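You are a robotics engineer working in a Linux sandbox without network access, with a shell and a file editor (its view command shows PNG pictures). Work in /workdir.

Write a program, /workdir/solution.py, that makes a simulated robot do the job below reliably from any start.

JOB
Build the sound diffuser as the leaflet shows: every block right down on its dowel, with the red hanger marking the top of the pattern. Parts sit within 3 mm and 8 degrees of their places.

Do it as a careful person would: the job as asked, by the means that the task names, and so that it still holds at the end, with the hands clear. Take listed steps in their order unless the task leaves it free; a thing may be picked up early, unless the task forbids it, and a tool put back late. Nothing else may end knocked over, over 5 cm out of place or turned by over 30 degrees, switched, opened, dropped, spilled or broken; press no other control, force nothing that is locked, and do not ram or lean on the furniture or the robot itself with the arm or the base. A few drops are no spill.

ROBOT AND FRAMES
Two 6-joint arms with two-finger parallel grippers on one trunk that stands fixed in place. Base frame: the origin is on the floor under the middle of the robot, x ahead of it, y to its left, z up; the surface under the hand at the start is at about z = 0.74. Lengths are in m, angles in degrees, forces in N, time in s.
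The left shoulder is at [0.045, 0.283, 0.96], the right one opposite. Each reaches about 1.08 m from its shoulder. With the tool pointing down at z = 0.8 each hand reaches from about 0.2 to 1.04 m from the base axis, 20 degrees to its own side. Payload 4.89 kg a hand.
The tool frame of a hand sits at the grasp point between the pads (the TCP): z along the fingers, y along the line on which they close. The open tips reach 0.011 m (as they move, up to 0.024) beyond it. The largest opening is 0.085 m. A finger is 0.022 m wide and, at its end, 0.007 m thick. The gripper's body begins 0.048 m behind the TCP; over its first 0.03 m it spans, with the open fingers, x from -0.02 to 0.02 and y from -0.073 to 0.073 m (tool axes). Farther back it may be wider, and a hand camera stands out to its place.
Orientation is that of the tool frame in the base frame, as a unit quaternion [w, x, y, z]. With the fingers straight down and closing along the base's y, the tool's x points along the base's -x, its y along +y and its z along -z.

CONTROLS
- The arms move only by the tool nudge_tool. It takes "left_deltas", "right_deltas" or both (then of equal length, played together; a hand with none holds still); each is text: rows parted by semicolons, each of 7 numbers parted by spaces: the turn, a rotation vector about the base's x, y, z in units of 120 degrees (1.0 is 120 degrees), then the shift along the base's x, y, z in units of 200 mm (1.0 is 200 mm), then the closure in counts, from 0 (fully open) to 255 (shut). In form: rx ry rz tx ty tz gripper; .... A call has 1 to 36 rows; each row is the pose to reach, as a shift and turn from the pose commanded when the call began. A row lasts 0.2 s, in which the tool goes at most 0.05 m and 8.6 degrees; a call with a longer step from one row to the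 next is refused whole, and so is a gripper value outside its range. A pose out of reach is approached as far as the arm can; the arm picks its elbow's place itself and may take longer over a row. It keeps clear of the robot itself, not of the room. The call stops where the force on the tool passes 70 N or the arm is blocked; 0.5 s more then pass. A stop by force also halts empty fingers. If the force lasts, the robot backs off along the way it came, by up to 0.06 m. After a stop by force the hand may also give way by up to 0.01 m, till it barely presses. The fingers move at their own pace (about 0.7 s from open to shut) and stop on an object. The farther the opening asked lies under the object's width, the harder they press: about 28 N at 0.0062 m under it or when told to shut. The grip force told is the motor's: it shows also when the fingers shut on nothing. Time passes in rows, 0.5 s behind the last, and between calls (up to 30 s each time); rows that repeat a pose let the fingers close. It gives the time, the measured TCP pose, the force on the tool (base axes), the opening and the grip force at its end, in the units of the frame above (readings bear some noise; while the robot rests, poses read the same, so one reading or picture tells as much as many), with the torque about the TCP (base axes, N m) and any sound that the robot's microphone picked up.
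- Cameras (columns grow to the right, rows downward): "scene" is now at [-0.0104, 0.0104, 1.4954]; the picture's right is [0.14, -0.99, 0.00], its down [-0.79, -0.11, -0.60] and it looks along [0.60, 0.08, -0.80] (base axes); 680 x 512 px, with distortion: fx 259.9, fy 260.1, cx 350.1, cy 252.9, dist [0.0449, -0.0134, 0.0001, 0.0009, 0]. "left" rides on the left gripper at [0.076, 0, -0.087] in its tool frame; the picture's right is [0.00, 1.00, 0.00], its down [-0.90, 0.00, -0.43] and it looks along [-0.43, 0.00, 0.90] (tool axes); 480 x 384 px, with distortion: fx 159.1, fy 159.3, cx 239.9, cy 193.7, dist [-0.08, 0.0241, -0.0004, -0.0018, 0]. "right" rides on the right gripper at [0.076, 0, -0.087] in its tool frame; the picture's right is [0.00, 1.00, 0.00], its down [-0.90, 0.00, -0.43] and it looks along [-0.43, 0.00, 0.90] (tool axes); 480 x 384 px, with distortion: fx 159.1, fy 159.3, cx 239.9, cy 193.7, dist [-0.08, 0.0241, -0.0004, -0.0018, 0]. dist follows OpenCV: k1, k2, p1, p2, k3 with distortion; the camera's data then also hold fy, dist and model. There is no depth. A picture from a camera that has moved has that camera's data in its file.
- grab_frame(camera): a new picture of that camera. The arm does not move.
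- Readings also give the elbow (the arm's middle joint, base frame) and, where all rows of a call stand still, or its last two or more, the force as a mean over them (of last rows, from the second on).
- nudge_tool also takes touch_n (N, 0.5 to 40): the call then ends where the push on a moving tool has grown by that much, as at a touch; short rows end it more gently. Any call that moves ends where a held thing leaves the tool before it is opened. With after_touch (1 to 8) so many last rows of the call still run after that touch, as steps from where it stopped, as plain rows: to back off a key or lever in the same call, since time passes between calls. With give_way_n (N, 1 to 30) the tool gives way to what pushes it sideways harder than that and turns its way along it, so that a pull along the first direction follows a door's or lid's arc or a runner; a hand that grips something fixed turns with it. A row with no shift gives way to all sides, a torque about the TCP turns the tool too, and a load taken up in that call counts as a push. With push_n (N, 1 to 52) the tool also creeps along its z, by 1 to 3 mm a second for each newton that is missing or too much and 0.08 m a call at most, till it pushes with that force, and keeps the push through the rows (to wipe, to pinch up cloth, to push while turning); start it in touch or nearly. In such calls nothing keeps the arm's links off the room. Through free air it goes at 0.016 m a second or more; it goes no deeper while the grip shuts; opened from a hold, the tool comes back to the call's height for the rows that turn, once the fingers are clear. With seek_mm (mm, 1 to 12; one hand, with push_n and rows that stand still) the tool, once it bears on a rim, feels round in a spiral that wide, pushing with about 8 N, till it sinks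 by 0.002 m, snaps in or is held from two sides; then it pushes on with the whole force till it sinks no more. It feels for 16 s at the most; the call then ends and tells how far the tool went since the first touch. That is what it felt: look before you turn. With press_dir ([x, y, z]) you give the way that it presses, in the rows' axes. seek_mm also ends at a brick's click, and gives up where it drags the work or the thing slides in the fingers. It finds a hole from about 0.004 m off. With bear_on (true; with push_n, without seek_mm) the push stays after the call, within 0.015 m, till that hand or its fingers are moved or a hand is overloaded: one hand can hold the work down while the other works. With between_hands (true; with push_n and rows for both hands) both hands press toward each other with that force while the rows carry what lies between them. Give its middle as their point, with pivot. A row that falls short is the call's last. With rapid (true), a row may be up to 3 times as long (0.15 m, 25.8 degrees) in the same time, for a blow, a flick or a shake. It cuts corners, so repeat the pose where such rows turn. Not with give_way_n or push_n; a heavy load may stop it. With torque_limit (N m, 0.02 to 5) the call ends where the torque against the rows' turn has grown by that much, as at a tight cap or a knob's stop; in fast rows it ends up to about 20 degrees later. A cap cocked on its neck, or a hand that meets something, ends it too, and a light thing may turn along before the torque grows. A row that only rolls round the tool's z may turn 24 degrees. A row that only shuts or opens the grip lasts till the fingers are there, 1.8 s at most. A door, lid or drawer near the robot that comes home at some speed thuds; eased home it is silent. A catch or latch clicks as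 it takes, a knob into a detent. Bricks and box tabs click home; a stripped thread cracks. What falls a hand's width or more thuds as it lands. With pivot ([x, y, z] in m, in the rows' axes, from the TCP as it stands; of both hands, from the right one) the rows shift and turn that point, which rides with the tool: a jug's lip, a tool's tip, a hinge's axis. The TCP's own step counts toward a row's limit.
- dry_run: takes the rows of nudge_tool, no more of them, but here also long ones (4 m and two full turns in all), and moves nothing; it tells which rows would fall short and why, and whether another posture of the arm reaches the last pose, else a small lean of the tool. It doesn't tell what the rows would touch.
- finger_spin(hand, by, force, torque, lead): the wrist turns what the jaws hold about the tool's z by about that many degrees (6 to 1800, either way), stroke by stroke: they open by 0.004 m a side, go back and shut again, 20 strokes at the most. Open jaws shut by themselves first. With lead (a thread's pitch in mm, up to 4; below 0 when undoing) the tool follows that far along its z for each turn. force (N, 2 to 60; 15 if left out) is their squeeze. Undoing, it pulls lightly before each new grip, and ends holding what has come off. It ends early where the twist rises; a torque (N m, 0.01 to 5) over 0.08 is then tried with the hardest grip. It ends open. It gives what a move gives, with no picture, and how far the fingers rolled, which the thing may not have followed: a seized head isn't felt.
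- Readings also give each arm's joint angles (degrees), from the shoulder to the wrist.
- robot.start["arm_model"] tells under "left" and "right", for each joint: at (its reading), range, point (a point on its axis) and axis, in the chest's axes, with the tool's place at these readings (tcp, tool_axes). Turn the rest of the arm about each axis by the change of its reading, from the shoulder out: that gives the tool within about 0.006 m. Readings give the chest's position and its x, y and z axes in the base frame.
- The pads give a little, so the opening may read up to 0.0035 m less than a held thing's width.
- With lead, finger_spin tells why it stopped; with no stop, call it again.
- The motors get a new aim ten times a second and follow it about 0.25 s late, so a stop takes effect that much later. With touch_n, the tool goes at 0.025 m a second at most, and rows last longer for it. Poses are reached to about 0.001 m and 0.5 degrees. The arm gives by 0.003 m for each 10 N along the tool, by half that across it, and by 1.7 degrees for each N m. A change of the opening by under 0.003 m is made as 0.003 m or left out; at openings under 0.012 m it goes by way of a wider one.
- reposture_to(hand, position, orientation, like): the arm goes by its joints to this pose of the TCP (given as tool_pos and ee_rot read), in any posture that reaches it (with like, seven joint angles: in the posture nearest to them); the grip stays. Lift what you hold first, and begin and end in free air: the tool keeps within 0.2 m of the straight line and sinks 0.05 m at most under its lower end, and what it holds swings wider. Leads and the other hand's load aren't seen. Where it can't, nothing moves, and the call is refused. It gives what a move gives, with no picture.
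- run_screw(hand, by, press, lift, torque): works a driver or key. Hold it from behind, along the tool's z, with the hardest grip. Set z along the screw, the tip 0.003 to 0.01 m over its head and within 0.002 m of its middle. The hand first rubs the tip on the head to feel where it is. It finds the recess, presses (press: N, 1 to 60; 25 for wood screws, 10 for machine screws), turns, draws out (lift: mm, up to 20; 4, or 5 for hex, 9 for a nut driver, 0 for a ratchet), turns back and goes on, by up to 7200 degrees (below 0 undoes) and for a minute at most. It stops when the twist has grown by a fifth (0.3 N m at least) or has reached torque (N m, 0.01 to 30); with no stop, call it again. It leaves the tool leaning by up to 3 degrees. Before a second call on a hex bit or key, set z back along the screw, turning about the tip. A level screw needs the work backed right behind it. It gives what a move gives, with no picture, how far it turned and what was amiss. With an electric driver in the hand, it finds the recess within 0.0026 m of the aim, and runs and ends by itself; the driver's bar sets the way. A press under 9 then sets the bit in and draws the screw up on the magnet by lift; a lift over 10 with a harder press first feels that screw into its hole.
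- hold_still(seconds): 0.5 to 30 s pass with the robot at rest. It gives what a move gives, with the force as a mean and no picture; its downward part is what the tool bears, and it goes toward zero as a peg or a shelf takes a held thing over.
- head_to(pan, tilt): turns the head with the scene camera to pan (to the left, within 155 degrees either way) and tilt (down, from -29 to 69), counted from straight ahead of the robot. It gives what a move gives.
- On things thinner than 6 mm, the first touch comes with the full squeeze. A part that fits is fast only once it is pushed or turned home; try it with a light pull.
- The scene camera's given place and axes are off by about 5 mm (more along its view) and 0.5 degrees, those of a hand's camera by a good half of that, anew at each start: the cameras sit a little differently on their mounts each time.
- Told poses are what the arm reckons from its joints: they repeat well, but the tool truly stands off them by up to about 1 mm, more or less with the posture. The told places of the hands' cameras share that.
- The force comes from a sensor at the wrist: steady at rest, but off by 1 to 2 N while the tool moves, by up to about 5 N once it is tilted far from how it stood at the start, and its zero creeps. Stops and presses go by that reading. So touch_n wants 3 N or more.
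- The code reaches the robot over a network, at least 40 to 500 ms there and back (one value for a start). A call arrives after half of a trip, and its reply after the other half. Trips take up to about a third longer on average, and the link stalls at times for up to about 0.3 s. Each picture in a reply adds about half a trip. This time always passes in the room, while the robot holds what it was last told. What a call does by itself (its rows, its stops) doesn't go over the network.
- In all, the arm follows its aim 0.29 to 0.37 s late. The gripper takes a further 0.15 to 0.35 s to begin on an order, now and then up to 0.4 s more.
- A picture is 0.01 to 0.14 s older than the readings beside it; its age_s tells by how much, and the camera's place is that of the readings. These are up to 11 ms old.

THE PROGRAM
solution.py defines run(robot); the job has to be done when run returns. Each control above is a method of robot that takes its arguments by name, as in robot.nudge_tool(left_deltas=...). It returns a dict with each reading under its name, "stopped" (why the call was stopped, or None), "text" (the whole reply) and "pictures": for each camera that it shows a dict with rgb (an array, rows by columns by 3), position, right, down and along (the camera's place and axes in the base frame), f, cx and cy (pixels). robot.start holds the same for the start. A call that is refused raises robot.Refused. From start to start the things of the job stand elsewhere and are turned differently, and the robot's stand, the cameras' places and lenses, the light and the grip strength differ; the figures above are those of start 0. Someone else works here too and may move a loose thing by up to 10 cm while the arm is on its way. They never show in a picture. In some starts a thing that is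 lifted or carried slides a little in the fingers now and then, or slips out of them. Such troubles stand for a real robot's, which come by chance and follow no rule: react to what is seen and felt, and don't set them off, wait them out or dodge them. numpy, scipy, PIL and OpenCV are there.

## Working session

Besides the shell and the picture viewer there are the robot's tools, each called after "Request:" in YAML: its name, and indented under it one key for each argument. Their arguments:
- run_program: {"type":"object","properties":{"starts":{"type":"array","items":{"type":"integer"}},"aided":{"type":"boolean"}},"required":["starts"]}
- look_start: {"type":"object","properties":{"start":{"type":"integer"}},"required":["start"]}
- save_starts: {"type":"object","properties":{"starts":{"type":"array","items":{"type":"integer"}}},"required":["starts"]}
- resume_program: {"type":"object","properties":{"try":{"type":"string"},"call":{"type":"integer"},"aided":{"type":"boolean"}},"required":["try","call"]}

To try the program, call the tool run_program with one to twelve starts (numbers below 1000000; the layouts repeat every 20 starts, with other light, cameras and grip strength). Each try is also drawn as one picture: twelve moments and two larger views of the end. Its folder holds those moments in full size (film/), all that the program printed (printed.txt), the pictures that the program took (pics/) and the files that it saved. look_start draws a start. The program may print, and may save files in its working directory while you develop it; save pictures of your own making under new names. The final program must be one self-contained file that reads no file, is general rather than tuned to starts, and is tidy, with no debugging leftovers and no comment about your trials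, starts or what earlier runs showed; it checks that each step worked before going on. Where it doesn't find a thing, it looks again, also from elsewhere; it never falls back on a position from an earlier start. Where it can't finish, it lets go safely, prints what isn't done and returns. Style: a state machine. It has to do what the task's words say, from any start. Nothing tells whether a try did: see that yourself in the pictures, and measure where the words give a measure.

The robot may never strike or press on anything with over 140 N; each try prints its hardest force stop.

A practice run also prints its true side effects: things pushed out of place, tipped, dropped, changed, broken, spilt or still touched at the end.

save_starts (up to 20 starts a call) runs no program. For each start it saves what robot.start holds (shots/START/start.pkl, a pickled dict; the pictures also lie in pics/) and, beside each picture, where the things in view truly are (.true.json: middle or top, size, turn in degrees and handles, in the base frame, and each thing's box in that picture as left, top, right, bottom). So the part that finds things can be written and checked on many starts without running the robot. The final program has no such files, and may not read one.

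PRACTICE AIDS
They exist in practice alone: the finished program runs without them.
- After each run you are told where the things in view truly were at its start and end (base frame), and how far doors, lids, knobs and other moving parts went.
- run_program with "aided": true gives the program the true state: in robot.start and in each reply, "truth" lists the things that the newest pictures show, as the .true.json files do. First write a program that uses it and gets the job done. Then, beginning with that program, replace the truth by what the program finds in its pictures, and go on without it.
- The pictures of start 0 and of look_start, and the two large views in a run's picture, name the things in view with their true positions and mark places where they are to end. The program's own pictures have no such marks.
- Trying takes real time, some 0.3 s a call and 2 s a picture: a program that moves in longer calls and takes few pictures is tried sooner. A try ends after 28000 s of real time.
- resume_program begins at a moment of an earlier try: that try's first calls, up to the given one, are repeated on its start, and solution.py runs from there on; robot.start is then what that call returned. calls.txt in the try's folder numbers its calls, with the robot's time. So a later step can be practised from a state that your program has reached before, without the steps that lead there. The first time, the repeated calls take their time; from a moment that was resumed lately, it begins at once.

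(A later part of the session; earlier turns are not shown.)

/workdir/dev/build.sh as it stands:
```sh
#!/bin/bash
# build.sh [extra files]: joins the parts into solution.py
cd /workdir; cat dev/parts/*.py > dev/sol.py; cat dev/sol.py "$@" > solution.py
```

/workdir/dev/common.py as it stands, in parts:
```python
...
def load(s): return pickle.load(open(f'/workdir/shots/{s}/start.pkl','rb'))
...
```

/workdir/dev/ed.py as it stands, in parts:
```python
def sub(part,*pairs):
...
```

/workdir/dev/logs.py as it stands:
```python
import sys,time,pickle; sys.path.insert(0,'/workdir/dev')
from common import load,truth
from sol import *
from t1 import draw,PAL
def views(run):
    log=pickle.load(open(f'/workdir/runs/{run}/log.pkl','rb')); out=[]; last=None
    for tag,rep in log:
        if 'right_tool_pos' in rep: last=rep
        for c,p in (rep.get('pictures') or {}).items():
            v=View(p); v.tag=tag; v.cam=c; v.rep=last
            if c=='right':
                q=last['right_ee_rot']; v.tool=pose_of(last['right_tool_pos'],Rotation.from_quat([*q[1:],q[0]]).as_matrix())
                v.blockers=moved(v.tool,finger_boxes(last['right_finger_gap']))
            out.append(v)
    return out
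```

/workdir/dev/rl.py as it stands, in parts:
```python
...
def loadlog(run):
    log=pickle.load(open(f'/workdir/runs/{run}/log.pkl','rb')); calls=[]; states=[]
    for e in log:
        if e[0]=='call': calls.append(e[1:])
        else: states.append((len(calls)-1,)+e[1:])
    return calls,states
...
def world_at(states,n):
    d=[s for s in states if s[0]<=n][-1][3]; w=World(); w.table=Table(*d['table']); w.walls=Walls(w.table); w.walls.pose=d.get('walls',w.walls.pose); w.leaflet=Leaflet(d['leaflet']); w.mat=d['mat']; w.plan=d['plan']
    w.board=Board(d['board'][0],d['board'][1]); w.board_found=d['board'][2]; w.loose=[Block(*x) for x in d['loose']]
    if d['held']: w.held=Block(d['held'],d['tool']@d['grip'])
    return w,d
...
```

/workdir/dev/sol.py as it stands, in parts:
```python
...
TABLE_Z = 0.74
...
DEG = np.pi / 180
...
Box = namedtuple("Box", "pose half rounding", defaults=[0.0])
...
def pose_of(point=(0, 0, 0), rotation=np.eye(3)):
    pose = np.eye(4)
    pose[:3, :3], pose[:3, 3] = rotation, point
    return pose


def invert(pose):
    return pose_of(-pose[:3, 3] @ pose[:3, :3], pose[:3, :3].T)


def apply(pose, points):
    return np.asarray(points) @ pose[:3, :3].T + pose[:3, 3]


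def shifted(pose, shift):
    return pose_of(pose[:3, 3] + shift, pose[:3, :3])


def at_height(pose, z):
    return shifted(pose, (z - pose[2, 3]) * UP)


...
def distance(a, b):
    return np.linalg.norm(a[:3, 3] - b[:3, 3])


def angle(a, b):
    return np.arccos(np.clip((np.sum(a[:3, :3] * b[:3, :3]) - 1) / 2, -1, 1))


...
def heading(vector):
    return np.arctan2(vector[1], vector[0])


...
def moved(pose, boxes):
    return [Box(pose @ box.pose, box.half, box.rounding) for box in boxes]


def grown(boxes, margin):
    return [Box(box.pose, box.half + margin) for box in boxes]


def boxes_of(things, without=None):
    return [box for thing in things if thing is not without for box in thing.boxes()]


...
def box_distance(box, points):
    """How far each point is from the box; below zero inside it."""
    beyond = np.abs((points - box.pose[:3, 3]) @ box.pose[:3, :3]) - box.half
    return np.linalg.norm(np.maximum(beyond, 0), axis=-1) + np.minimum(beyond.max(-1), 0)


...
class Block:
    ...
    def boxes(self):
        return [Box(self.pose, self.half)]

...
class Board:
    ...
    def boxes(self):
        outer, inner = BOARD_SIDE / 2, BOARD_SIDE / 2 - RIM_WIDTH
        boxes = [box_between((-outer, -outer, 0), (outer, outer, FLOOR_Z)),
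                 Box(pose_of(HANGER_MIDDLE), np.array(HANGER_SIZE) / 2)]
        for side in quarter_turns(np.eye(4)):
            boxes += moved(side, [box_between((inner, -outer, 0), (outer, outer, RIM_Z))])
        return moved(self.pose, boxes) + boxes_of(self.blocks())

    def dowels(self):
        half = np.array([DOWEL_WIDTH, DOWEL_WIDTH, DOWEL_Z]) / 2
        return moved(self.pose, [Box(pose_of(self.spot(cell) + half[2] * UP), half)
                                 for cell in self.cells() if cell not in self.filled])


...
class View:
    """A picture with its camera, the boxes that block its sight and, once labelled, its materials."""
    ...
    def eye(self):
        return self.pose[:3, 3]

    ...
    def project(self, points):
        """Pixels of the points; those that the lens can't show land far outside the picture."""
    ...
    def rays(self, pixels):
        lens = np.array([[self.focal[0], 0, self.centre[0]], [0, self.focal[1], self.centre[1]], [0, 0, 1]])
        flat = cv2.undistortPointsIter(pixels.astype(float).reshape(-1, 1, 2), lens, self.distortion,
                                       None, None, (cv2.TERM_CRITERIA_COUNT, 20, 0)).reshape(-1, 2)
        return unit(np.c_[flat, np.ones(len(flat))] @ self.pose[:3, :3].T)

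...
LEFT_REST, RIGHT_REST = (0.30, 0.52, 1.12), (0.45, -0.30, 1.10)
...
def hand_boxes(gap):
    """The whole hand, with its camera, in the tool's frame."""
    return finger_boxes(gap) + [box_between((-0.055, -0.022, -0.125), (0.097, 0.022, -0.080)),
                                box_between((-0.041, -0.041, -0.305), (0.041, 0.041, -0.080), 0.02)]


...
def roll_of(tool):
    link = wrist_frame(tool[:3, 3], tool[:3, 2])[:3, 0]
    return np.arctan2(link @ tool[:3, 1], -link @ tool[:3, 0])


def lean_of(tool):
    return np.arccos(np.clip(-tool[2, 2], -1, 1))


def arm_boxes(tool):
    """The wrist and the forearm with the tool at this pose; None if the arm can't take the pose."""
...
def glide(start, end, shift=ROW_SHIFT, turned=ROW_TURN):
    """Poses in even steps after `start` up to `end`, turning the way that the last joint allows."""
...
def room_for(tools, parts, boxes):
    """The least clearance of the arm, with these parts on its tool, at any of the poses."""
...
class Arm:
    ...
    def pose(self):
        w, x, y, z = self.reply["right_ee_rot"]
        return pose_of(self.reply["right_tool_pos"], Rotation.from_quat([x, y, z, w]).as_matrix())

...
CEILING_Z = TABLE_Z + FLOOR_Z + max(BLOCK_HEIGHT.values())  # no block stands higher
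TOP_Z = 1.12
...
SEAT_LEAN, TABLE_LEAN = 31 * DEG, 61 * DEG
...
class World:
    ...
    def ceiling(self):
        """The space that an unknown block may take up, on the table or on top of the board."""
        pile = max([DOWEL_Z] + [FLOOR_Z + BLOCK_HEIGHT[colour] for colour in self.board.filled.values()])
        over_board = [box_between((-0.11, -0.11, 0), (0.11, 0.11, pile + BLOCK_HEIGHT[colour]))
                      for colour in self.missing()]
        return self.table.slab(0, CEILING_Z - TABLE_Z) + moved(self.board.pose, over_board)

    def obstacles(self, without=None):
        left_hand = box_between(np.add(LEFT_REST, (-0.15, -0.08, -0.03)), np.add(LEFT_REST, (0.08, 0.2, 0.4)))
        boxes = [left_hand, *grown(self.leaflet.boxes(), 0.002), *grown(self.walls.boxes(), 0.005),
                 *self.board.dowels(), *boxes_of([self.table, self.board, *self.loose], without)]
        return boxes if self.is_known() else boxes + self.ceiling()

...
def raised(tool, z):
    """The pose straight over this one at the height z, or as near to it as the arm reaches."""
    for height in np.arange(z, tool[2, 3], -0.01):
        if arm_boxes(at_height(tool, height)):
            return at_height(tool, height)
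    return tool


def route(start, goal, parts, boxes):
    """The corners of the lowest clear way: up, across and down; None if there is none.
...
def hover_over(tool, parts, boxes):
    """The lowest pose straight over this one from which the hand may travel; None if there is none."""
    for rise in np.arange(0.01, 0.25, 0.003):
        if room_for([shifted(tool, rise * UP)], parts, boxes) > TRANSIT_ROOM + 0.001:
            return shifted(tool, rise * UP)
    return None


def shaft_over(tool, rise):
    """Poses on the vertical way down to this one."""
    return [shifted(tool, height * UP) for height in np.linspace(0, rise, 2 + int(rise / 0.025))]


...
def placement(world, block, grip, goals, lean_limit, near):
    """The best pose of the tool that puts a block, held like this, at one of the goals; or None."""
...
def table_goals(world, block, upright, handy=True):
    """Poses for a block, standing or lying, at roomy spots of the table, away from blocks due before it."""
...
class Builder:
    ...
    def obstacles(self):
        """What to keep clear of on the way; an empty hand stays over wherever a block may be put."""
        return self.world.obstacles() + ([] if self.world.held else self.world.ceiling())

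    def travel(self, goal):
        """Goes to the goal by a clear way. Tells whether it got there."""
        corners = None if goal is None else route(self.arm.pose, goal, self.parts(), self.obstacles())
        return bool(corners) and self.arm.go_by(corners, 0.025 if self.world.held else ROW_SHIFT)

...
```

View /workdir/pics/a.png

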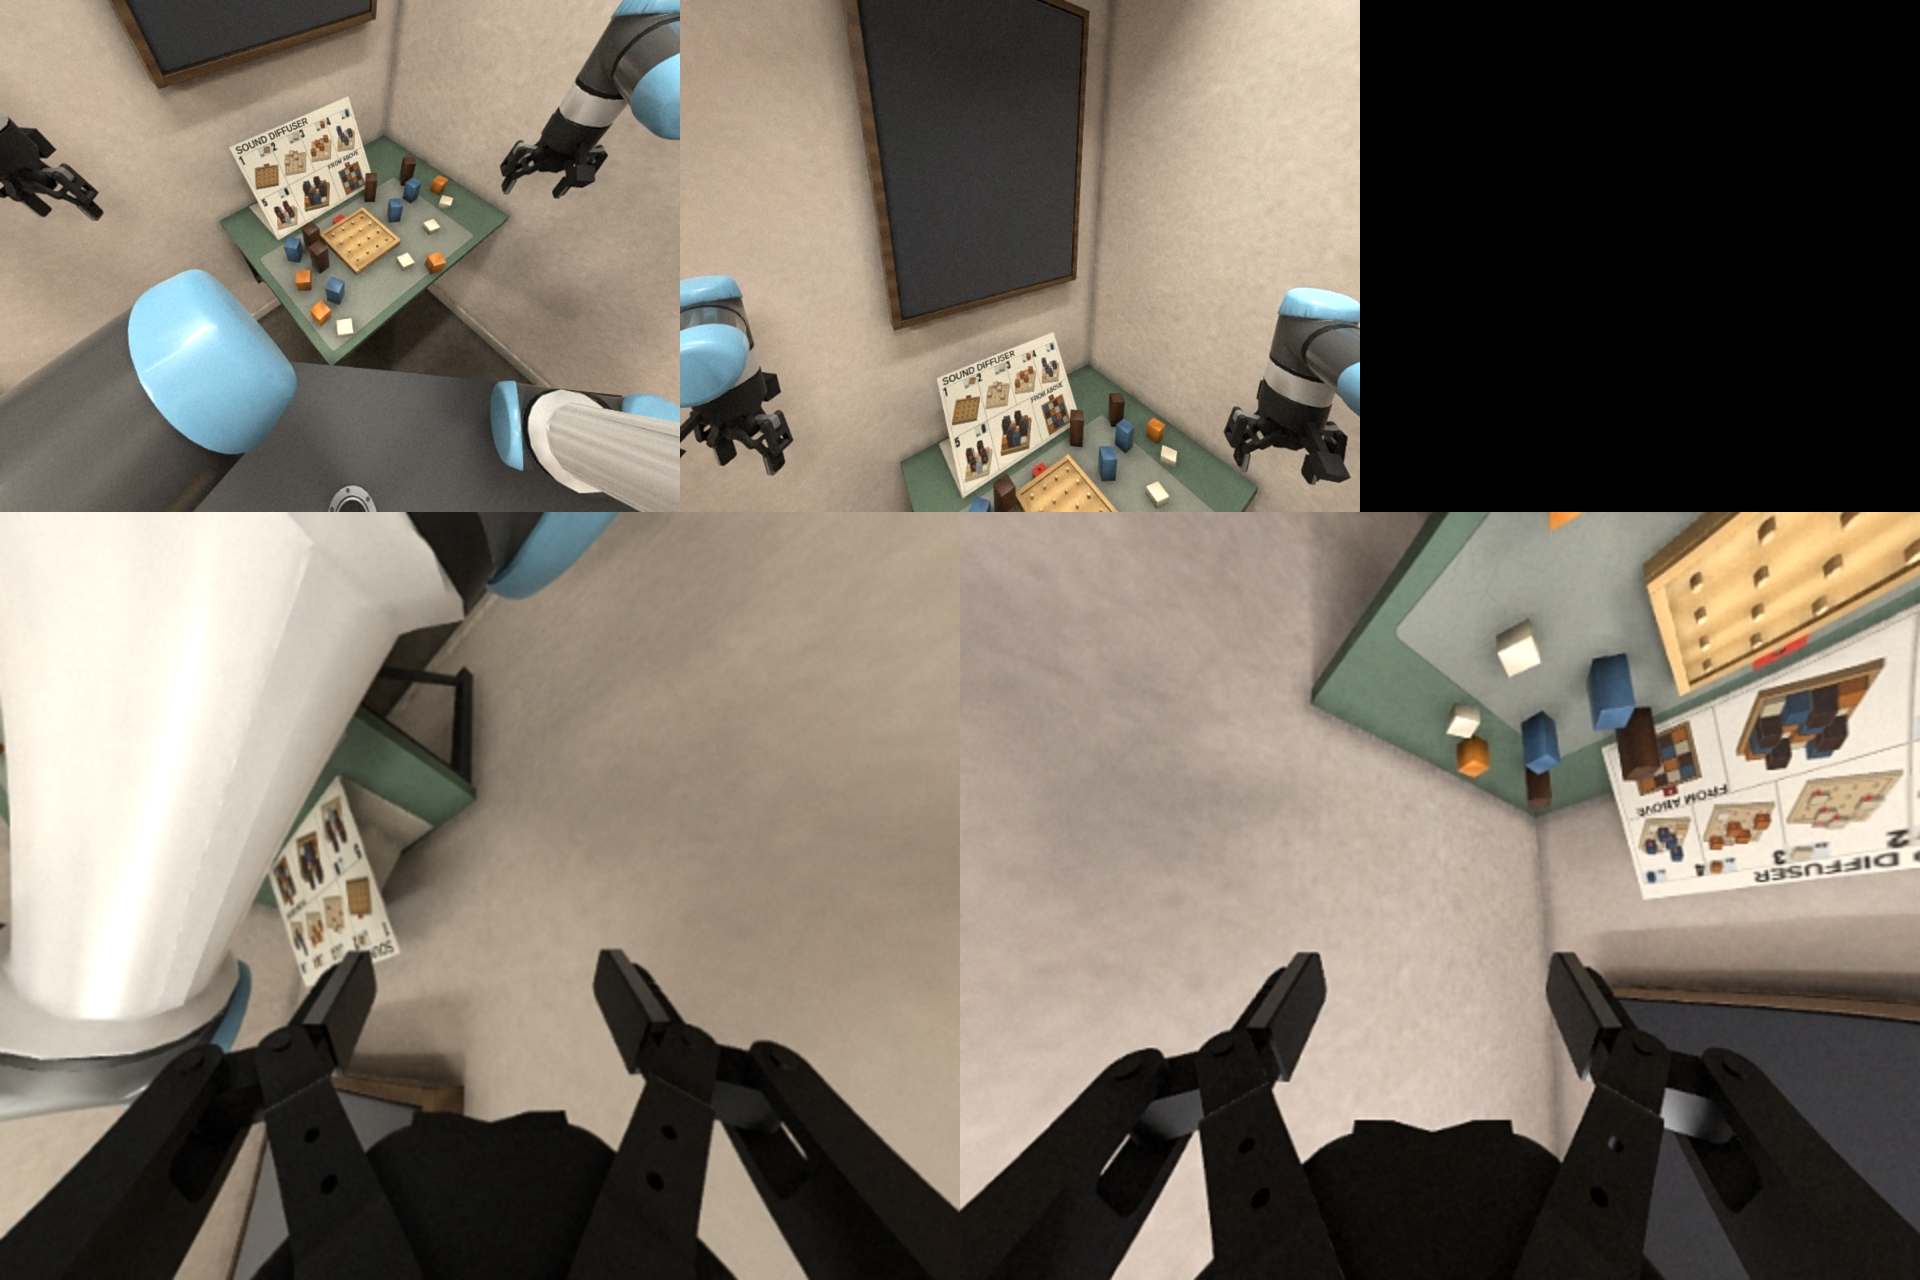

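```bash
cd /workdir/dev; python - <<'E'
from rl import *
v=[View(p) for p in pickle.load(open('../runs/014_start35/views.pkl','rb'))]
calls,states=loadlog('013_start35'); w,d=world_at(states,20)
inv=invert(w.walls.pose); print(w.table.half)
def tri(obs):
    A=np.zeros((3,3)); b=np.zeros(3)
    for k,p in obs:
        r=v[k].rays(np.array([p]))[0]; M=np.eye(3)-np.outer(r,r); A+=M; b+=M@v[k].eye
    x=np.linalg.solve(A,b); q=apply(inv,x); return x.round(3),(w.table.half[0]-q[0]).round(3),(w.table.half[1]+q[1]).round(3),[ (v[k].project(x)-p).round(1) for k,p in obs]
print(tri([(0,(160,87)),(1,(897-680,329)),(2,(213,290))]))
print(tri([(0,(376,18)),(1,(1076-680,279)),(3,(331,243))]))
import glob
for s in range(20):
    runs=sorted(glob.glob(f'../runs/0*_start{s}/log.pkl'))
    if not runs: continue
    calls,states=loadlog(runs[-1].split('/')[2]); w,d=world_at(states,25)
    bs=w.walls.boxes(); print(s,[round(float(box_distance(b,np.array(LEFT_REST))),3) for b in bs],[round(float(box_distance(b,np.array(RIGHT_REST))),3) for b in bs], np.degrees(heading(w.leaflet.pose[:3,0])).round(), [round(float(box_distance(b,apply(w.leaflet.pose,(0,0.297,0)))),3) for b in bs], apply(w.leaflet.pose,(0,0.297,0))[2].round(3))
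E
```

```text
[0.31156638 0.38973069]
(array([0.599, 0.46 , 1.183]), np.float64(0.05), np.float64(0.749), [array([ 1.3, -0. ]), array([-1.5, -0.4]), array([-0.4, -0.6])])
(array([0.954, 0.029, 1.206]), np.float64(0.105), np.float64(0.193), [array([-2.2,  1.9]), array([-1.3,  1.8]), array([-2.6,  2.6])])Traceback (most recent call last):
  File "<stdin>", line 16, in <module>
  File "/workdir/dev/rl.py", line 28, in world_at
    d=[s for s in states if s[0]<=n][-1][3]; w=World(); w.table=Table(*d['table']); w.walls=Walls(w.table); w.walls.pose=d.get('walls',w.walls.pose); w.leaflet=Leaflet(d['leaflet']); w.mat=d['mat']; w.plan=d['plan']
      ~~~~~~~~~~~~~~~~~~~~~~~~~~~~~~~~~~^^^
IndexError: tuple index out of range
```

```bash
cd /workdir/dev; python - <<'E'
from rl import *
import glob
seen=set()
for f in sorted(glob.glob('../runs/0*_start*/log.pkl'),reverse=True):
    run=f.split('/')[2]; s=int(run.split('start')[1])
    if s%20 in seen: continue
    try: calls,states=loadlog(run); w,d=world_at(states,25)
    except Exception as e: continue
    seen.add(s%20)
    bs=w.walls.boxes(); D=lambda p:[round(float(box_distance(b,np.array(p))),3) for b in bs]
    print(s%20,run,D(LEFT_REST),D(RIGHT_REST), np.degrees(heading(w.leaflet.pose[:3,0])).round(), D(w.leaflet.pose[:3,3]), D(apply(w.leaflet.pose,(0,0.297,0))), 'start',D(calls[0][2]['left_tool_pos']),D(calls[0][2]['right_tool_pos']))
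E
cat t30.py t22.py t23.py; cat ed.py
```

```text
8 013_start48 [0.265, 1.052] [0.742, 0.368] -44.0 [0.244, 0.416] [0.097, 0.419] start [0.12, 0.728] [0.562, 0.216]
15 013_start35 [0.219, 1.002] [0.694, 0.317] -45.0 [0.201, 0.458] [0.053, 0.457] start [0.1, 0.66] [0.496, 0.176]
14 013_start34 [0.219, 1.104] [0.692, 0.418] -42.0 [0.222, 0.348] [0.074, 0.36] start [0.175, 0.736] [0.529, 0.314]
13 013_start33 [0.266, 1.006] [0.739, 0.319] -46.0 [0.196, 0.443] [0.047, 0.442] start [0.251, 0.734] [0.513, 0.399]
12 013_start32 [0.219, 1.005] [0.691, 0.318] -47.0 [0.199, 0.421] [0.05, 0.416] start [0.227, 0.624] [0.512, 0.226]
11 013_start31 [0.26, 1.055] [0.733, 0.369] -44.0 [0.204, 0.451] [0.057, 0.454] start [0.148, 0.709] [0.585, 0.399]
10 013_start30 [0.211, 1.053] [0.684, 0.367] -45.0 [0.198, 0.438] [0.054, 0.44] start [0.211, 0.634] [0.587, 0.375]
9 012_start29 [0.217, 1.055] [0.691, 0.369] -47.0 [0.205, 0.477] [0.057, 0.474] start [0.325, 0.598] [0.656, 0.169]
7 012_start27 [0.23, 1.102] [0.707, 0.419] -44.0 [0.184, 0.378] [0.038, 0.379] start [0.115, 0.692] [0.578, 0.188]
6 012_start26 [0.22, 1.055] [0.693, 0.369] -44.0 [0.192, 0.477] [0.041, 0.48] start [0.275, 0.701] [0.592, 0.218]
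4 012_start24 [0.221, 1.055] [0.694, 0.369] -45.0 [0.206, 0.473] [0.058, 0.474] start [0.258, 0.759] [0.484, 0.277]
3 012_start23 [0.311, 1.152] [0.788, 0.469] -46.0 [0.212, 0.505] [0.064, 0.5] start [0.187, 0.756] [0.657, 0.491]
19 011_start19 [0.217, 1.055] [0.689, 0.368] -46.0 [0.201, 0.469] [0.053, 0.469] start [0.219, 0.629] [0.595, 0.254]
18 011_start18 [0.218, 1.054] [0.693, 0.369] -47.0 [0.206, 0.415] [0.058, 0.411] start [0.179, 0.623] [0.546, 0.14]
17 011_start17 [0.194, 1.003] [0.666, 0.315] -45.0 [0.164, 0.435] [0.01, 0.432] start [0.234, 0.695] [0.491, 0.268]
16 011_start16 [0.216, 1.055] [0.691, 0.37] -43.0 [0.206, 0.497] [0.055, 0.503] start [0.196, 0.694] [0.503, 0.226]
# planner fuzz: one block lies somewhere on the table
from t22 import *
from t23 import why
rng=np.random.default_rng(int(sys.argv[1])); R=Counter(); T=[]
L={r:loadlog('012_start%d'%r) for r in (23,24,26,27,28,29)}
for k in range(int(sys.argv[2])):
    r=rng.choice(list(L)); calls,states=L[r]; S=[s for s in states if s[1]=='CHOOSE' and s[2]=='APPROACH' and s[3]['cell']]; s=S[rng.integers(len(S))]
    w,d=world_at(states,s[0]); w.held=None; b=min(w.loose,key=lambda b:distance(b.pose,d['job'][1])); p0=b.pose[:3,3].copy()
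    while True:
        f=rng.uniform(0,1)**2; p=p0*(1-f)+f*w.board.pose[:3,3]+rng.normal(0,.04,3); post=rng.choice([0,90,90,90,180])
        b.pose=pose_of([*p[:2],TABLE_Z+(BLOCK_SIDE if post==90 else BLOCK_HEIGHT[b.colour])/2],turn(rng.uniform(0,7)*UP)@turn(post*DEG*X_AXIS))
        if w.table.inset(p)>.03 and clearance(b.boxes(),boxes_of([w.walls,*w.things()],b))>0: break
    p1=b.pose.copy(); ok,out,t=play(w,14); R[ok]+=1; T.append(t); n=sum(o!='seat' for o in out); R['moves%d'%n]+=1
    if not ok or n>3: print(ok,r,s[0],b.colour,post,p1[:2,3].round(3),round(heading(p1[:,2])/DEG),out,flush=True)
    if not ok: pickle.dump(w,open(f'/tmp/f_{sys.argv[1]}_{k}.pkl','wb')); print('   saved',k)
print(R,np.percentile(T,[50,90,100]))
# plays the planner on from logged states, and from random postures of one block
from rl import *
def play(w,n=8,quiet=False):
    col=w.blocks_due()[0].colour; out=[]; t0=time.time()
    for it in range(n):
        if not w.loose or w.blocks_due()[0].colour!=col: return True,out,time.time()-t0
        j=next_job(w)
        if not j: return False,out+['NOJOB'],time.time()-t0
        t=j.block.pose@invert(j.grip); w.loose.remove(j.block); w.held=j.block
        if j.cell: w.board.filled[j.cell]=col; out.append('seat')
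        else:
            for handy,up in itertools.product((True,False),repeat=2):
                p=placement(w,j.block,j.grip,table_goals(w,j.block,up,handy),TABLE_LEAN,t)
                if p is not None: break
            j.block.pose=p@j.grip; w.loose.append(j.block); out.append('%s%s%s l%.0f/%.0f'%(j.block.colour[:2],'^' if up else '-',j.block.pose[:2,3].round(2),lean_of(t)/DEG,lean_of(p)/DEG))
        w.held=None
    return False,out,time.time()-t0
if __name__=='__main__':
  for run,n in (('011_start8',144),('011_start8',167),('011_start15',127),('011_start16',127),('011_start16',184),('011_start19',179)):
    calls,states=loadlog(run); w,d=world_at(states,n); print(run,n,*play(w))
from t22 import *
def why(w,b):
    print(b.colour,b.pose[:3,3].round(3),b.pose[:3,2].round(2),'in board',apply(invert(w.board.pose),b.pose[:3,3]).round(3),'in leaflet',apply(invert(w.leaflet.pose),b.pose[:3,3]).round(3),'stray',b in w.strays())
    rows=[]
    for cost,g in grips(b.colour,True):
        t=b.pose@invert(g)
        if lean_of(t)<TABLE_LEAN and abs(t[2,1])<.75:
            sh=shaft_over(t,max(CEILING_Z+.05-t[2,3],.05)); H=hand_boxes(.048)
            r=[room_for(sh,H,x)*1e3 for x in (w.obstacles(b),w.leaflet.boxes(),w.board.boxes()+w.board.dowels(),boxes_of(w.loose,b),w.table.boxes(),b.boxes())]
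            rows.append((r,cost,lean_of(t)/DEG,lean_of(g)/DEG,roll_of(t)/DEG))
    rows.sort(key=lambda x:-min(x[0][0],x[0][-1]))
    for r in rows[:8]: print('   all/leaf/board/loose/table/self',np.round(r[0],1),np.round(r[1:],1))
if __name__=='__main__':
    calls,states=loadlog('011_start19'); w,d=world_at(states,179); play(w); why(w,w.blocks_due()[0])
    calls,states=loadlog('011_start17')
    for n in (210,227,233,239,246):
        w,d=world_at(states,n); s=w.strays()
        if s: why(w,s[0]); print(n,play(w,3))
def sub(part,*pairs):
    import glob
    p=glob.glob(f'/workdir/dev/parts/{part}*.py')[0]; s=open(p).read()
    for a,b in zip(pairs[::2],pairs[1::2]):
        if isinstance(a,tuple):
            i=s.index(a[0]); j=s.index(a[1],i+1); s=s[:i]+b+s[j:]
        else:
            assert s.count(a)==1,(s.count(a),a); s=s.replace(a,b)
    open(p,'w').write(s)
```

```bash
cd /workdir/dev; python - <<'E'
from ed import sub
sub('1','''BEVEL = 0.00025''','''PANEL_DEPTH, PANEL_Z = 0.06, 1.16  # a framed panel hangs on the wall behind the leaflet
BEVEL = 0.00025''',
'''        return moved(self.pose, self.slabs)
''','''        return moved(self.pose, self.slabs)

    def panel(self, leaflet):
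        """The space that the panel over the leaflet takes up."""
        wall = min(self.boxes(), key=lambda box: box_distance(box, leaflet.pose[:3, 3]))
        return Box(at_height(wall.pose, PANEL_Z + wall.half[2]), wall.half + (PANEL_DEPTH, PANEL_DEPTH, 0))
''')
sub('5','''        boxes = [left_hand, *grown(self.leaflet.boxes(), 0.002), *grown(self.walls.boxes(), 0.005),
                 *self.board.dowels(), *boxes_of([self.table, self.board, *self.loose], without)]
''','''        boxes = [left_hand, self.walls.panel(self.leaflet), *grown(self.walls.boxes(), 0.005),
                 *grown(self.leaflet.boxes(), 0.002), *self.board.dowels(),
                 *boxes_of([self.table, self.board, *self.loose], without)]
''')
sub('4','''        """Takes the left hand up and aside. Tells whether it got there."""
        start = pose_of(self.reply["left_tool_pos"])
        corners = [start, at_height(start, max(start[2, 3], LEFT_REST[2])), pose_of(LEFT_REST)]
''','''        """Draws the left hand back from the wall, then takes it up and aside. Tells whether it got there."""
        start = pose_of(self.reply["left_tool_pos"])
        corners = [start, shifted(start, (LEFT_REST - start[:3, 3]) * (0.6, 0, 0)), pose_of(LEFT_REST)]
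''')
E
./build.sh; python - <<'E'
from rl import *
calls,states=loadlog('013_start31')
for s in states:
    if 70<s[0]<100: print(s[:3])
    if s[0]>=92: break
n=[s for s in states if s[1]=='SET_DOWN'][0][0]
w,d=world_at(states,n); print(n,d['tool'].round(3),d['grip'].round(3), roll_of(d['tool'])/DEG, calls[n][2]['right_finger_gap'])
b=w.held
for handy,up in itertools.product((True,False),repeat=2):
    p=placement(w,b,d['grip'],table_goals(w,b,up,handy),TABLE_LEAN,d['tool'])
    print(handy,up,p if p is None else p.round(3))
    if p is not None: break
parts=hand_boxes(0.039)+[Box(d['grip'],b.half)]
h=hover_over(p,parts,w.obstacles()); print(h,roll_of(p)/DEG)
print(route(d['tool'],h,parts,w.obstacles()))
for z in np.arange(d['tool'][2,3],TOP_Z,0.03): 
    a,c=raised(d['tool'],z),raised(h,z); g=glide(a,c,0.015); print(round(z,2),a[2,3],c[2,3],room_for([a],parts,w.obstacles()),room_for([c],parts,w.obstacles()),room_for(g,parts,w.obstacles()),sum(arm_boxes(x) is None for x in g),len(g))
E
```

```text
(71, 'GRASP', 'CARRY')
(73, 'CARRY', 'INSERT')
(75, 'INSERT', 'RECOVER')
(76, 'RECOVER', 'SURVEY')
(78, 'SURVEY', 'CHOOSE')
(78, 'CHOOSE', 'INSPECT')
(84, 'INSPECT', 'CHOOSE')
(84, 'CHOOSE', 'APPROACH')
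(86, 'APPROACH', 'CHOOSE')
(86, 'CHOOSE', 'APPROACH')
(88, 'APPROACH', 'GRASP')
(91, 'GRASP', 'CARRY')
(91, 'CARRY', 'SET_DOWN')
(91, 'SET_DOWN', 'CARRY')
(91, 'CARRY', 'SET_DOWN')
(91, 'SET_DOWN', 'CARRY')
(91, 'CARRY', 'SET_DOWN')
(91, 'SET_DOWN', 'CARRY')
(91, 'CARRY', 'SET_DOWN')
(91, 'SET_DOWN', 'CARRY')
(91, 'CARRY', 'SET_DOWN')
(91, 'SET_DOWN', 'CARRY')
(91, 'CARRY', 'SET_DOWN')
(91, 'SET_DOWN', 'CARRY')
(91, 'CARRY', 'SET_DOWN')
(91, 'SET_DOWN', 'CARRY')
(91, 'CARRY', 'SET_DOWN')
(91, 'SET_DOWN', 'CARRY')
(91, 'CARRY', 'SET_DOWN')
(91, 'SET_DOWN', 'CARRY')
(91, 'CARRY', 'SET_DOWN')
(91, 'SET_DOWN', 'CARRY')
(91, 'CARRY', 'SET_DOWN')
(91, 'SET_DOWN', 'CARRY')
(91, 'CARRY', 'SET_DOWN')
(91, 'SET_DOWN', 'CARRY')
(91, 'CARRY', 'SET_DOWN')
(91, 'SET_DOWN', 'CARRY')
(91, 'CARRY', 'SET_DOWN')
(91, 'SET_DOWN', 'CARRY')
(91, 'CARRY', 'SET_DOWN')
(91, 'SET_DOWN', 'CARRY')
(91, 'CARRY', 'SET_DOWN')
(91, 'SET_DOWN', 'CARRY')
(91, 'CARRY', 'SET_DOWN')
(91, 'SET_DOWN', 'CARRY')
(91, 'CARRY', 'SET_DOWN')
(91, 'SET_DOWN', 'CARRY')
(91, 'CARRY', 'SET_DOWN')
(91, 'SET_DOWN', 'CARRY')
(91, 'CARRY', 'SET_DOWN')
(91, 'SET_DOWN', 'CARRY')
(91, 'CARRY', 'SET_DOWN')
(91, 'SET_DOWN', 'CARRY')
(91, 'CARRY', 'SET_DOWN')
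(91, 'SET_DOWN', 'CARRY')
(91, 'CARRY', 'SET_DOWN')
(91, 'SET_DOWN', 'CARRY')
(91, 'CARRY', 'SET_DOWN')
(91, 'SET_DOWN', 'CARRY')
(91, 'CARRY', 'SET_DOWN')
(91, 'SET_DOWN', 'CARRY')
(91, 'CARRY', 'SET_DOWN')
(91, 'SET_DOWN', 'CARRY')
(91, 'CARRY', 'SET_DOWN')
(91, 'SET_DOWN', 'CARRY')
(91, 'CARRY', 'SET_DOWN')
(91, 'SET_DOWN', 'CARRY')
(91, 'CARRY', 'SET_DOWN')
(91, 'SET_DOWN', 'CARRY')
(91, 'CARRY', 'SET_DOWN')
(91, 'SET_DOWN', 'CARRY')
(91, 'CARRY', 'SET_DOWN')
(91, 'SET_DOWN', 'CARRY')
(91, 'CARRY', 'SET_DOWN')
(91, 'SET_DOWN', 'CARRY')
(91, 'CARRY', 'SET_DOWN')
(91, 'SET_DOWN', 'CARRY')
(91, 'CARRY', 'SET_DOWN')
(91, 'SET_DOWN', 'CARRY')
(91, 'CARRY', 'SET_DOWN')
(91, 'SET_DOWN', 'CARRY')
(91, 'CARRY', 'SET_DOWN')
(91, 'SET_DOWN', 'CARRY')
(91, 'CARRY', 'SET_DOWN')
(91, 'SET_DOWN', 'CARRY')
(91, 'CARRY', 'SET_DOWN')
(91, 'SET_DOWN', 'CARRY')
(91, 'CARRY', 'SET_DOWN')
(91, 'SET_DOWN', 'CARRY')
(91, 'CARRY', 'SET_DOWN')
(91, 'SET_DOWN', 'CARRY')
(91, 'CARRY', 'SET_DOWN')
(91, 'SET_DOWN', 'CARRY')
(91, 'CARRY', 'SET_DOWN')
(91, 'SET_DOWN', 'CARRY')
(91, 'CARRY', 'SET_DOWN')
(91, 'SET_DOWN', 'CARRY')
(91, 'CARRY', 'SET_DOWN')
(91, 'SET_DOWN', 'CARRY')
(91, 'CARRY', 'SET_DOWN')
(91, 'SET_DOWN', 'CARRY')
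(91, 'CARRY', 'SET_DOWN')
(91, 'SET_DOWN', 'CARRY')
(91, 'CARRY', 'SET_DOWN')
(91, 'SET_DOWN', 'CARRY')
(91, 'CARRY', 'SET_DOWN')
(91, 'SET_DOWN', 'CARRY')
(91, 'CARRY', 'SET_DOWN')
(91, 'SET_DOWN', 'CARRY')
(91, 'CARRY', 'SET_DOWN')
(91, 'SET_DOWN', 'CARRY')
(91, 'CARRY', 'SET_DOWN')
(91, 'SET_DOWN', 'CARRY')
(91, 'CARRY', 'SET_DOWN')
(91, 'SET_DOWN', 'CARRY')
(91, 'CARRY', 'SET_DOWN')
(91, 'SET_DOWN', 'CARRY')
(91, 'CARRY', 'SET_DOWN')
(91, 'SET_DOWN', 'CARRY')
(91, 'CARRY', 'SET_DOWN')
(91, 'SET_DOWN', 'CARRY')
(91, 'CARRY', 'SET_DOWN')
(91, 'SET_DOWN', 'CARRY')
(91, 'CARRY', 'SET_DOWN')
(91, 'SET_DOWN', 'CARRY')
(91, 'CARRY', 'SET_DOWN')
(91, 'SET_DOWN', 'CARRY')
(91, 'CARRY', 'SET_DOWN')
(91, 'SET_DOWN', 'CARRY')
(91, 'CARRY', 'SET_DOWN')
(91, 'SET_DOWN', 'CARRY')
(91, 'CARRY', 'SET_DOWN')
(91, 'SET_DOWN', 'ERROR')
(91, 'FINISH', 'SET_DOWN')
(91, 'SET_DOWN', 'ERROR')
(94, 'FINISH', 'DONE')Traceback (most recent call last):
  File "<stdin>", line 7, in <module>
KeyError: 'right_finger_gap'
```

```bash
cd /workdir/dev; python - <<'E'
from rl import *
calls,states=loadlog('013_start31')
n=91
d=[s for s in states if s[1]=='SET_DOWN'][0][3]; w,_=world_at([s for s in states if s[3] is d],n); print(d['tool'].round(3),d['grip'].round(3), roll_of(d['tool'])/DEG)
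b=w.held
for handy,up in itertools.product((True,False),repeat=2):
    p=placement(w,b,d['grip'],table_goals(w,b,up,handy),TABLE_LEAN,d['tool'])
    print(handy,up,p if p is None else p.round(3))
    if p is not None: break
parts=hand_boxes(0.039)+[Box(d['grip'],b.half)]
h=hover_over(p,parts,w.obstacles()); print(h,roll_of(p)/DEG)
print(route(d['tool'],h,parts,w.obstacles()))
for z in np.arange(d['tool'][2,3],TOP_Z,0.03): 
    a,c=raised(d['tool'],z),raised(h,z); g=glide(a,c,0.015); print(round(z,2),a[2,3],c[2,3],room_for([a],parts,w.obstacles()),room_for([c],parts,w.obstacles()),room_for(g,parts,w.obstacles()),sum(arm_boxes(x) is None for x in g),len(g))
E
```

```text
[[-0.7   -0.126 -0.703  0.4  ]
 [-0.088  0.992 -0.091 -0.047]
 [ 0.709 -0.002 -0.705  0.776]
 [ 0.     0.     0.     1.   ]] [[-0.    -0.705 -0.709 -0.009]
 [ 1.    -0.     0.     0.   ]
 [-0.    -0.709  0.705  0.024]
 [ 0.     0.     0.     1.   ]] 13.31565171074009
True True None
True False [[ 0.614 -0.5   -0.611  0.7  ]
 [-0.355 -0.866  0.353 -0.176]
 [-0.705 -0.    -0.709  0.77 ]
 [ 0.     0.     0.     1.   ]]
None -156.27097877754935Traceback (most recent call last):
  File "<stdin>", line 12, in <module>
  File "/workdir/dev/sol.py", line 1309, in route
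    if room_for([goal], parts, boxes) < TRANSIT_ROOM:
       ~~~~~~~~^^^^^^^^^^^^^^^^^^^^^^
  File "/workdir/dev/sol.py", line 1111, in room_for
    arm = arm_boxes(tool)
  File "/workdir/dev/sol.py", line 1081, in arm_boxes
    wrist = wrist_frame(tool[:3, 3], tool[:3, 2])
                        ~~~~^^^^^^^
TypeError: 'NoneType' object is not subscriptable
```

```bash
cd /workdir/dev; python - <<'E'
from ed import sub
sub('5','self.failed_grasps = []','self.failed_poses = []',
'''    def open_cells(self, colour):''','''    def failures_at(self, tool):
        """How often the hand has failed to get to about this pose, or to take a block there."""
        return sum(distance(tool, other) < 0.02 and angle(tool, other) < 10 * DEG for other in self.failed_poses)

    def open_cells(self, colour):''',
('''    tools = [tool for tool in (goal @ invert(grip) for goal in goals)''','def table_goals'),
'''    tools = [tool for tool in (goal @ invert(grip) for goal in goals) if lean_of(tool) < lean_limit]

    def cost(tool):
        return distance(tool, near) + 0.05 * abs(roll_of(tool) - roll_of(near)) + world.failures_at(tool)

    for tool in sorted(tools, key=cost):
        if (room_for(shaft_over(tool, CEILING_Z + 0.02 - TABLE_Z), parts, boxes) > 0.001
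                and hover_over(tool, parts + [Box(grip, block.half)], boxes + world.ceiling()) is not None):
            return tool
    return None


''',
('''                failures = sum(''','''                options.append'''),
'''                cost += np.hypot(lean_of(tool), goal_lean) + 0.02 * abs(roll_of(tool))
                cost += 0.15 * world.failures_at(tool)
''')
sub('6','''        return self.travel(hover_over(tool, self.parts(), self.obstacles()))
''','''        there = self.travel(hover_over(tool, self.parts(), self.obstacles()))
        if not there:
            self.world.failed_poses.append(tool)
        return there
''','''            world.failed_grasps.append(block.pose @ invert(grip))
''','','world.failed_grasps.append(tool)','world.failed_poses.append(tool)')
E
./build.sh; cat t7.py; python t7.py 013_start30 144 175; python - <<'E'
from rl import *
for run,a,b in (('013_start30',40,560),('013_start35',200,232)):
  calls,states=loadlog(run); last=None; print(run)
  for n,c in enumerate(calls):
    for t in c[2].get('truth') or []:
        if 'board' in t['name'] and c[2]['pictures']:
            p=np.array(t['centre'][:2])
            if last is None or np.linalg.norm(p-last)>0.0015: print(n,p,t.get('turn'),t.get('yaw'),[s[1] for s in states if s[0]>=n][0]); last=p
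E
```

```text
from rl import *
calls,states=loadlog(sys.argv[1]); a,z=(int(x) for x in sys.argv[2:4]) if len(sys.argv)>2 else (0,10**6)
for i,(n,s,nx,d) in enumerate(states):
    if s=='CARRY' and nx=='INSERT' and a<=n<=z:
        b=Board(d['board'][0]); col=d['held']; g=d['grip']; out=[]
        for k in range(n,states[i+1][0]+1):
            r=calls[k][2]
            if calls[k][0]=='grab_frame':
                tb=[t for t in r.get('truth',[]) if 'board' in t['name']]
                if tb:
                    T=Board(pose_of([*(np.array(tb[0]['centre'])-turn(tb[0]['yaw']*DEG*UP)@[0,.014,0])[:2],.74],turn(tb[0]['yaw']*DEG*UP))); se=T.seat(d['cell'],col)
                    t=min(r['truth'],key=lambda t:np.linalg.norm(t['centre']-se[:3,3]))
                    out.append('true %s t%s'%((apply(invert(se),t['centre'])*1e3).round(),t['tilt']))
                continue
            t=tpose(r); bl=t@g; seat=b.seat(d['cell'],col)
            e=apply(invert(seat),apply(bl,[0,0,-BLOCK_HEIGHT[col]/2]))+[0,0,BLOCK_HEIGHT[col]/2]
            out.append('%s'%((e*1e3).round(1))+(' '+r['stopped'][-90:] if 'seek_mm' in calls[k][1] and r['stopped'] else ''))
        e=states[i+1][3]
        print(n,col[:2],d['cell'],'grip',(g[:3,3]*1e3).round(1),'>',(e['grip'][:3,3]*1e3).round(1),' | '.join(out),'bmove',(step_between(b.pose,e['board'][0])*[1e3,1e3,1e3,57,57,57]).round(1)[[0,1,2,5]])
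155 or (1, 1) grip [ 0.6  0.  44.2] > [ 2.6  0.  36.8] true [ 20.  -6. -29.] t0 | [ 0.3  1.  24.6] | true [-1.  1. 25.] t1 | [-0.8 -0.9 22.1] | true [-2. -2. 23.] t5 bmove [ 1.2  2.1  0.1 -0.3]
161 or (1, 1) grip [ 0.   0.  42.5] > [-1.5  0.  42. ] true [ 1.  1. 29.] t2 | [ 0.6  0.2 25.8] | true [ 1.  1. 25.] t0 | [ 1.5  0.3 24.2] | true [ 3. -1. 24.] t3 bmove [ 0.3  1.4  0.3 -0.2]
013_start30
0 [0.627 0.027] None -43.0 FIND_SCENE
151 [0.64  0.047] None -40.0 CARRY
159 [0.642 0.048] None -40.0 INSERT
258 [0.644 0.05 ] None -41.0 SET_DOWN
013_start35
0 [0.576 0.04 ] None -45.0 FIND_SCENE
115 [0.572 0.037] None -46.0 INSERT
```

```bash
cd /workdir/dev; python - <<'E'
from rl import *
calls,states=loadlog('013_start30')
for n in range(136,176):
    c=calls[n]; r=c[2]
    if c[0]=='grab_frame':
        print(n,'PIC',[(t['name'][9:12],np.round(t['centre'],3).tolist(),t['tilt']) for t in r['truth'] if np.hypot(t['centre'][0]-.63,t['centre'][1]-.03)<.15])
    else: print(n,{k:v for k,v in c[1].items() if 'deltas' not in k},r['clock'],r['right_tool_pos'],r['right_finger_gap'],r['right_contact_force'],(r['stopped'] or '')[:100], r.get('sound',''))
    for s in states:
        if s[0]==n: print('     ',s[1:3],s[3]['board'][0][:2,3].round(3),s[3]['board'][2],len(s[3]['loose']))
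E
```

```text
136 {} 296.7 [0.6348, -0.0591, 0.93] 0.0641 [-0.5, -0.4, -0.5]  
137 PIC [('boa', [0.627, 0.028, 0.756], 0), ('blo', [0.62, -0.067, 0.772], 0), ('blo', [0.646, 0.019, 0.772], 0), ('blo', [0.644, 0.076, 0.772], 0), ('blo', [0.56, 0.044, 0.772], 0), ('blo', [0.703, 0.021, 0.785], 0), ('blo', [0.707, -0.086, 0.777], 0)]
      ('INSPECT', 'CHOOSE') [0.617 0.02 ] True 11
      ('CHOOSE', 'APPROACH') [0.617 0.02 ] True 11
138 {} 300.9 [0.565, -0.2676, 0.8928] 0.0641 [-0.1, 0.0, 0.2]  
139 PIC [('boa', [0.627, 0.028, 0.756], 0), ('blo', [0.62, -0.067, 0.772], 0), ('blo', [0.646, 0.019, 0.772], 0), ('blo', [0.644, 0.076, 0.772], 0), ('blo', [0.56, 0.044, 0.772], 0), ('blo', [0.703, 0.021, 0.785], 0), ('blo', [0.707, -0.086, 0.777], 0)]
      ('APPROACH', 'GRASP') [0.617 0.02 ] True 11
140 {'touch_n': 5} 306.6 [0.5657, -0.2674, 0.7936] 0.0641 [-0.4, 0.0, 0.3]  
141 {} 308.4 [0.5656, -0.2674, 0.7936] 0.0151 [-0.5, 0.0, 0.4]  
142 {} 310.7 [0.5656, -0.2674, 0.7936] 0.0643 [-0.5, -0.1, 0.2]  
      ('GRASP', 'SURVEY') [0.617 0.02 ] True 10
143 {} 315.2 [0.5255, -0.2247, 0.9309] 0.0643 [-1.0, -1.9, -0.2]  
144 PIC [('boa', [0.627, 0.028, 0.756], 0), ('blo', [0.62, -0.067, 0.772], 0), ('blo', [0.646, 0.019, 0.772], 0), ('blo', [0.644, 0.076, 0.772], 0), ('blo', [0.56, 0.044, 0.772], 0), ('blo', [0.703, 0.021, 0.785], 0), ('blo', [0.707, -0.086, 0.777], 0)]
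      ('SURVEY', 'CHOOSE') [0.617 0.02 ] True 11
      ('CHOOSE', 'APPROACH') [0.617 0.02 ] True 11
145 {} 319.2 [0.6236, -0.3287, 0.8929] 0.0643 [-0.6, -0.2, 0.1]  
146 PIC [('boa', [0.627, 0.028, 0.756], 0), ('blo', [0.62, -0.067, 0.772], 0), ('blo', [0.646, 0.019, 0.772], 0), ('blo', [0.644, 0.076, 0.772], 0), ('blo', [0.56, 0.044, 0.772], 0), ('blo', [0.703, 0.021, 0.785], 0), ('blo', [0.707, -0.086, 0.777], 0)]
      ('APPROACH', 'GRASP') [0.617 0.02 ] True 11
147 {'touch_n': 5} 324.8 [0.6234, -0.3299, 0.7935] 0.0643 [0.0, -0.3, 0.0]  
148 {} 326.9 [0.6233, -0.3299, 0.7937] 0.0389 [-0.2, -0.3, 0.4]  
149 PIC [('boa', [0.627, 0.028, 0.756], 0), ('blo', [0.62, -0.067, 0.772], 0), ('blo', [0.646, 0.019, 0.772], 0), ('blo', [0.644, 0.076, 0.772], 0), ('blo', [0.56, 0.044, 0.772], 0), ('blo', [0.703, 0.021, 0.785], 0), ('blo', [0.707, -0.086, 0.777], 0)]
      ('GRASP', 'CARRY') [0.617 0.02 ] True 10
150 {} 332.6 [0.6167, 0.0479, 0.8528] 0.0389 [-1.8, 0.9, 0.5]  
151 PIC [('boa', [0.64, 0.047, 0.756], 0), ('blo', [0.638, -0.048, 0.772], 0), ('blo', [0.659, 0.039, 0.773], 0), ('blo', [0.654, 0.095, 0.772], 0), ('blo', [0.572, 0.059, 0.772], 0), ('blo', [0.617, 0.048, 0.809], 3), ('blo', [0.715, 0.044, 0.785], 0), ('blo', [0.707, -0.086, 0.777], 0)]
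      ('CARRY', 'CARRY') [0.617 0.02 ] False 10
      ('CARRY', 'SURVEY') [0.617 0.02 ] False 10
152 {} 337.9 [0.5589, 0.03, 0.9501] 0.0389 [-1.3, -1.5, 0.1]  
153 PIC [('boa', [0.64, 0.047, 0.756], 0), ('blo', [0.638, -0.048, 0.772], 0), ('blo', [0.659, 0.039, 0.772], 0), ('blo', [0.654, 0.095, 0.772], 0), ('blo', [0.572, 0.059, 0.772], 0), ('blo', [0.575, 0.038, 0.91], 22), ('blo', [0.715, 0.044, 0.785], 0), ('blo', [0.707, -0.086, 0.777], 0)]
      ('SURVEY', 'CARRY') [0.63  0.037] True 10
154 {} 341.7 [0.6256, 0.0661, 0.8686] 0.0389 [-0.3, -0.2, -0.1]  
155 PIC [('boa', [0.64, 0.047, 0.756], 0), ('blo', [0.638, -0.048, 0.772], 0), ('blo', [0.659, 0.039, 0.772], 0), ('blo', [0.654, 0.095, 0.772], 0), ('blo', [0.572, 0.059, 0.772], 0), ('blo', [0.627, 0.064, 0.825], 1), ('blo', [0.715, 0.044, 0.785], 0), ('blo', [0.707, -0.086, 0.777], 0)]
      ('CARRY', 'INSERT') [0.631 0.038] True 10
156 {'touch_n': 5} 344.9 [0.6274, 0.0675, 0.8537] 0.0389 [-0.2, 0.0, 0.9] stopped in row 8 (right hand): the force on the tool changed by as much as was asked; the commanded  
157 PIC [('boa', [0.64, 0.047, 0.756], 0), ('blo', [0.638, -0.048, 0.772], 0), ('blo', [0.659, 0.039, 0.773], 0), ('blo', [0.654, 0.095, 0.772], 0), ('blo', [0.572, 0.059, 0.772], 0), ('blo', [0.629, 0.066, 0.81], 1), ('blo', [0.715, 0.044, 0.785], 0), ('blo', [0.707, -0.086, 0.777], 0)]
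158 {'push_n': 12, 'seek_mm': 3, 'press_dir': [0, 0, -1]} 362.9 [0.6243, 0.067, 0.8512] 0.0389 [0.5, 0.6, 7.4]  
159 PIC [('boa', [0.642, 0.048, 0.756], 0), ('blo', [0.64, -0.047, 0.772], 0), ('blo', [0.661, 0.04, 0.773], 3), ('blo', [0.657, 0.096, 0.772], 0), ('blo', [0.574, 0.061, 0.772], 0), ('blo', [0.628, 0.065, 0.808], 5), ('blo', [0.717, 0.044, 0.785], 0), ('blo', [0.707, -0.086, 0.777], 0)]
      ('INSERT', 'CARRY') [0.633 0.039] True 10
160 {} 366.3 [0.6331, 0.0644, 0.8574] 0.0389 [0.2, 0.0, 0.0]  
161 PIC [('boa', [0.642, 0.048, 0.756], 0), ('blo', [0.64, -0.047, 0.772], 0), ('blo', [0.661, 0.04, 0.772], 0), ('blo', [0.657, 0.096, 0.772], 0), ('blo', [0.574, 0.061, 0.772], 0), ('blo', [0.632, 0.065, 0.814], 2), ('blo', [0.717, 0.044, 0.785], 0), ('blo', [0.707, -0.086, 0.777], 0)]
      ('CARRY', 'INSERT') [0.633 0.039] True 10
162 {'touch_n': 5} 369.1 [0.6319, 0.0659, 0.8532] 0.0389 [0.0, 0.2, 1.0] stopped in row 7 (right hand): the force on the tool changed by as much as was asked; the commanded  
163 PIC [('boa', [0.642, 0.048, 0.756], 0), ('blo', [0.64, -0.047, 0.772], 0), ('blo', [0.661, 0.04, 0.773], 0), ('blo', [0.657, 0.096, 0.772], 0), ('blo', [0.574, 0.061, 0.772], 0), ('blo', [0.632, 0.066, 0.81], 0), ('blo', [0.717, 0.044, 0.785], 0), ('blo', [0.707, -0.086, 0.777], 0)]
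164 {'push_n': 12, 'seek_mm': 3, 'press_dir': [0, 0, -1]} 387.1 [0.6318, 0.0648, 0.8516] 0.0389 [0.7, 3.2, 6.3]  
165 PIC [('boa', [0.643, 0.049, 0.756], 0), ('blo', [0.64, -0.046, 0.772], 0), ('blo', [0.662, 0.04, 0.773], 1), ('blo', [0.658, 0.097, 0.772], 0), ('blo', [0.576, 0.062, 0.772], 0), ('blo', [0.634, 0.064, 0.809], 3), ('blo', [0.718, 0.044, 0.785], 0), ('blo', [0.707, -0.086, 0.777], 0)]
      ('INSERT', 'CARRY') [0.634 0.04 ] False 10
      ('CARRY', 'SURVEY') [0.634 0.04 ] False 10
166 {} 391.7 [0.605, -0.0323, 0.9448] 0.0389 [-0.8, -0.8, -0.5]  
167 PIC [('boa', [0.643, 0.049, 0.756], 0), ('blo', [0.64, -0.046, 0.772], 0), ('blo', [0.662, 0.04, 0.772], 0), ('blo', [0.658, 0.097, 0.772], 0), ('blo', [0.576, 0.062, 0.772], 0), ('blo', [0.623, -0.039, 0.907], 28), ('blo', [0.718, 0.044, 0.785], 0), ('blo', [0.707, -0.086, 0.777], 0)]
      ('SURVEY', 'CARRY') [0.633 0.039] True 10
168 {} 395.2 [0.6213, 0.008, 1.0134] 0.0389 [-1.0, -1.4, -0.5]  
169 {} 397.1 [0.5632, 0.0792, 1.0336] 0.0499 [-0.6, -0.8, 0.0]  
      ('CARRY', 'RECOVER') [0.633 0.039] True 10
170 {} 398.5 [0.5632, 0.0793, 1.0335] 0.0641 [-0.9, -1.0, -0.3]  
      ('RECOVER', 'SURVEY') [0.633 0.039] True 10
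171 {} 402.8 [0.469, 0.1601, 0.9071] 0.0641 [0.5, -0.1, 0.2]  
172 PIC [('boa', [0.643, 0.049, 0.756], 0), ('blo', [0.64, -0.046, 0.772], 0), ('blo', [0.663, 0.04, 0.772], 0), ('blo', [0.658, 0.097, 0.772], 0), ('blo', [0.576, 0.062, 0.772], 0), ('blo', [0.718, 0.044, 0.785], 0), ('blo', [0.707, -0.086, 0.777], 0)]
173 {} 407.4 [0.7922, -0.19, 1.0653] 0.0641 [0.4, 0.6, -0.2]  
174 PIC [('boa', [0.643, 0.049, 0.756], 0), ('blo', [0.64, -0.046, 0.772], 0), ('blo', [0.663, 0.04, 0.772], 0), ('blo', [0.658, 0.097, 0.772], 0), ('blo', [0.576, 0.062, 0.772], 0), ('blo', [0.718, 0.044, 0.785], 0), ('blo', [0.707, -0.086, 0.777], 0)]
175 {} 413.2 [0.7002, -0.1458, 1.0395] 0.0641 [0.2, -0.5, 0.2]  
```

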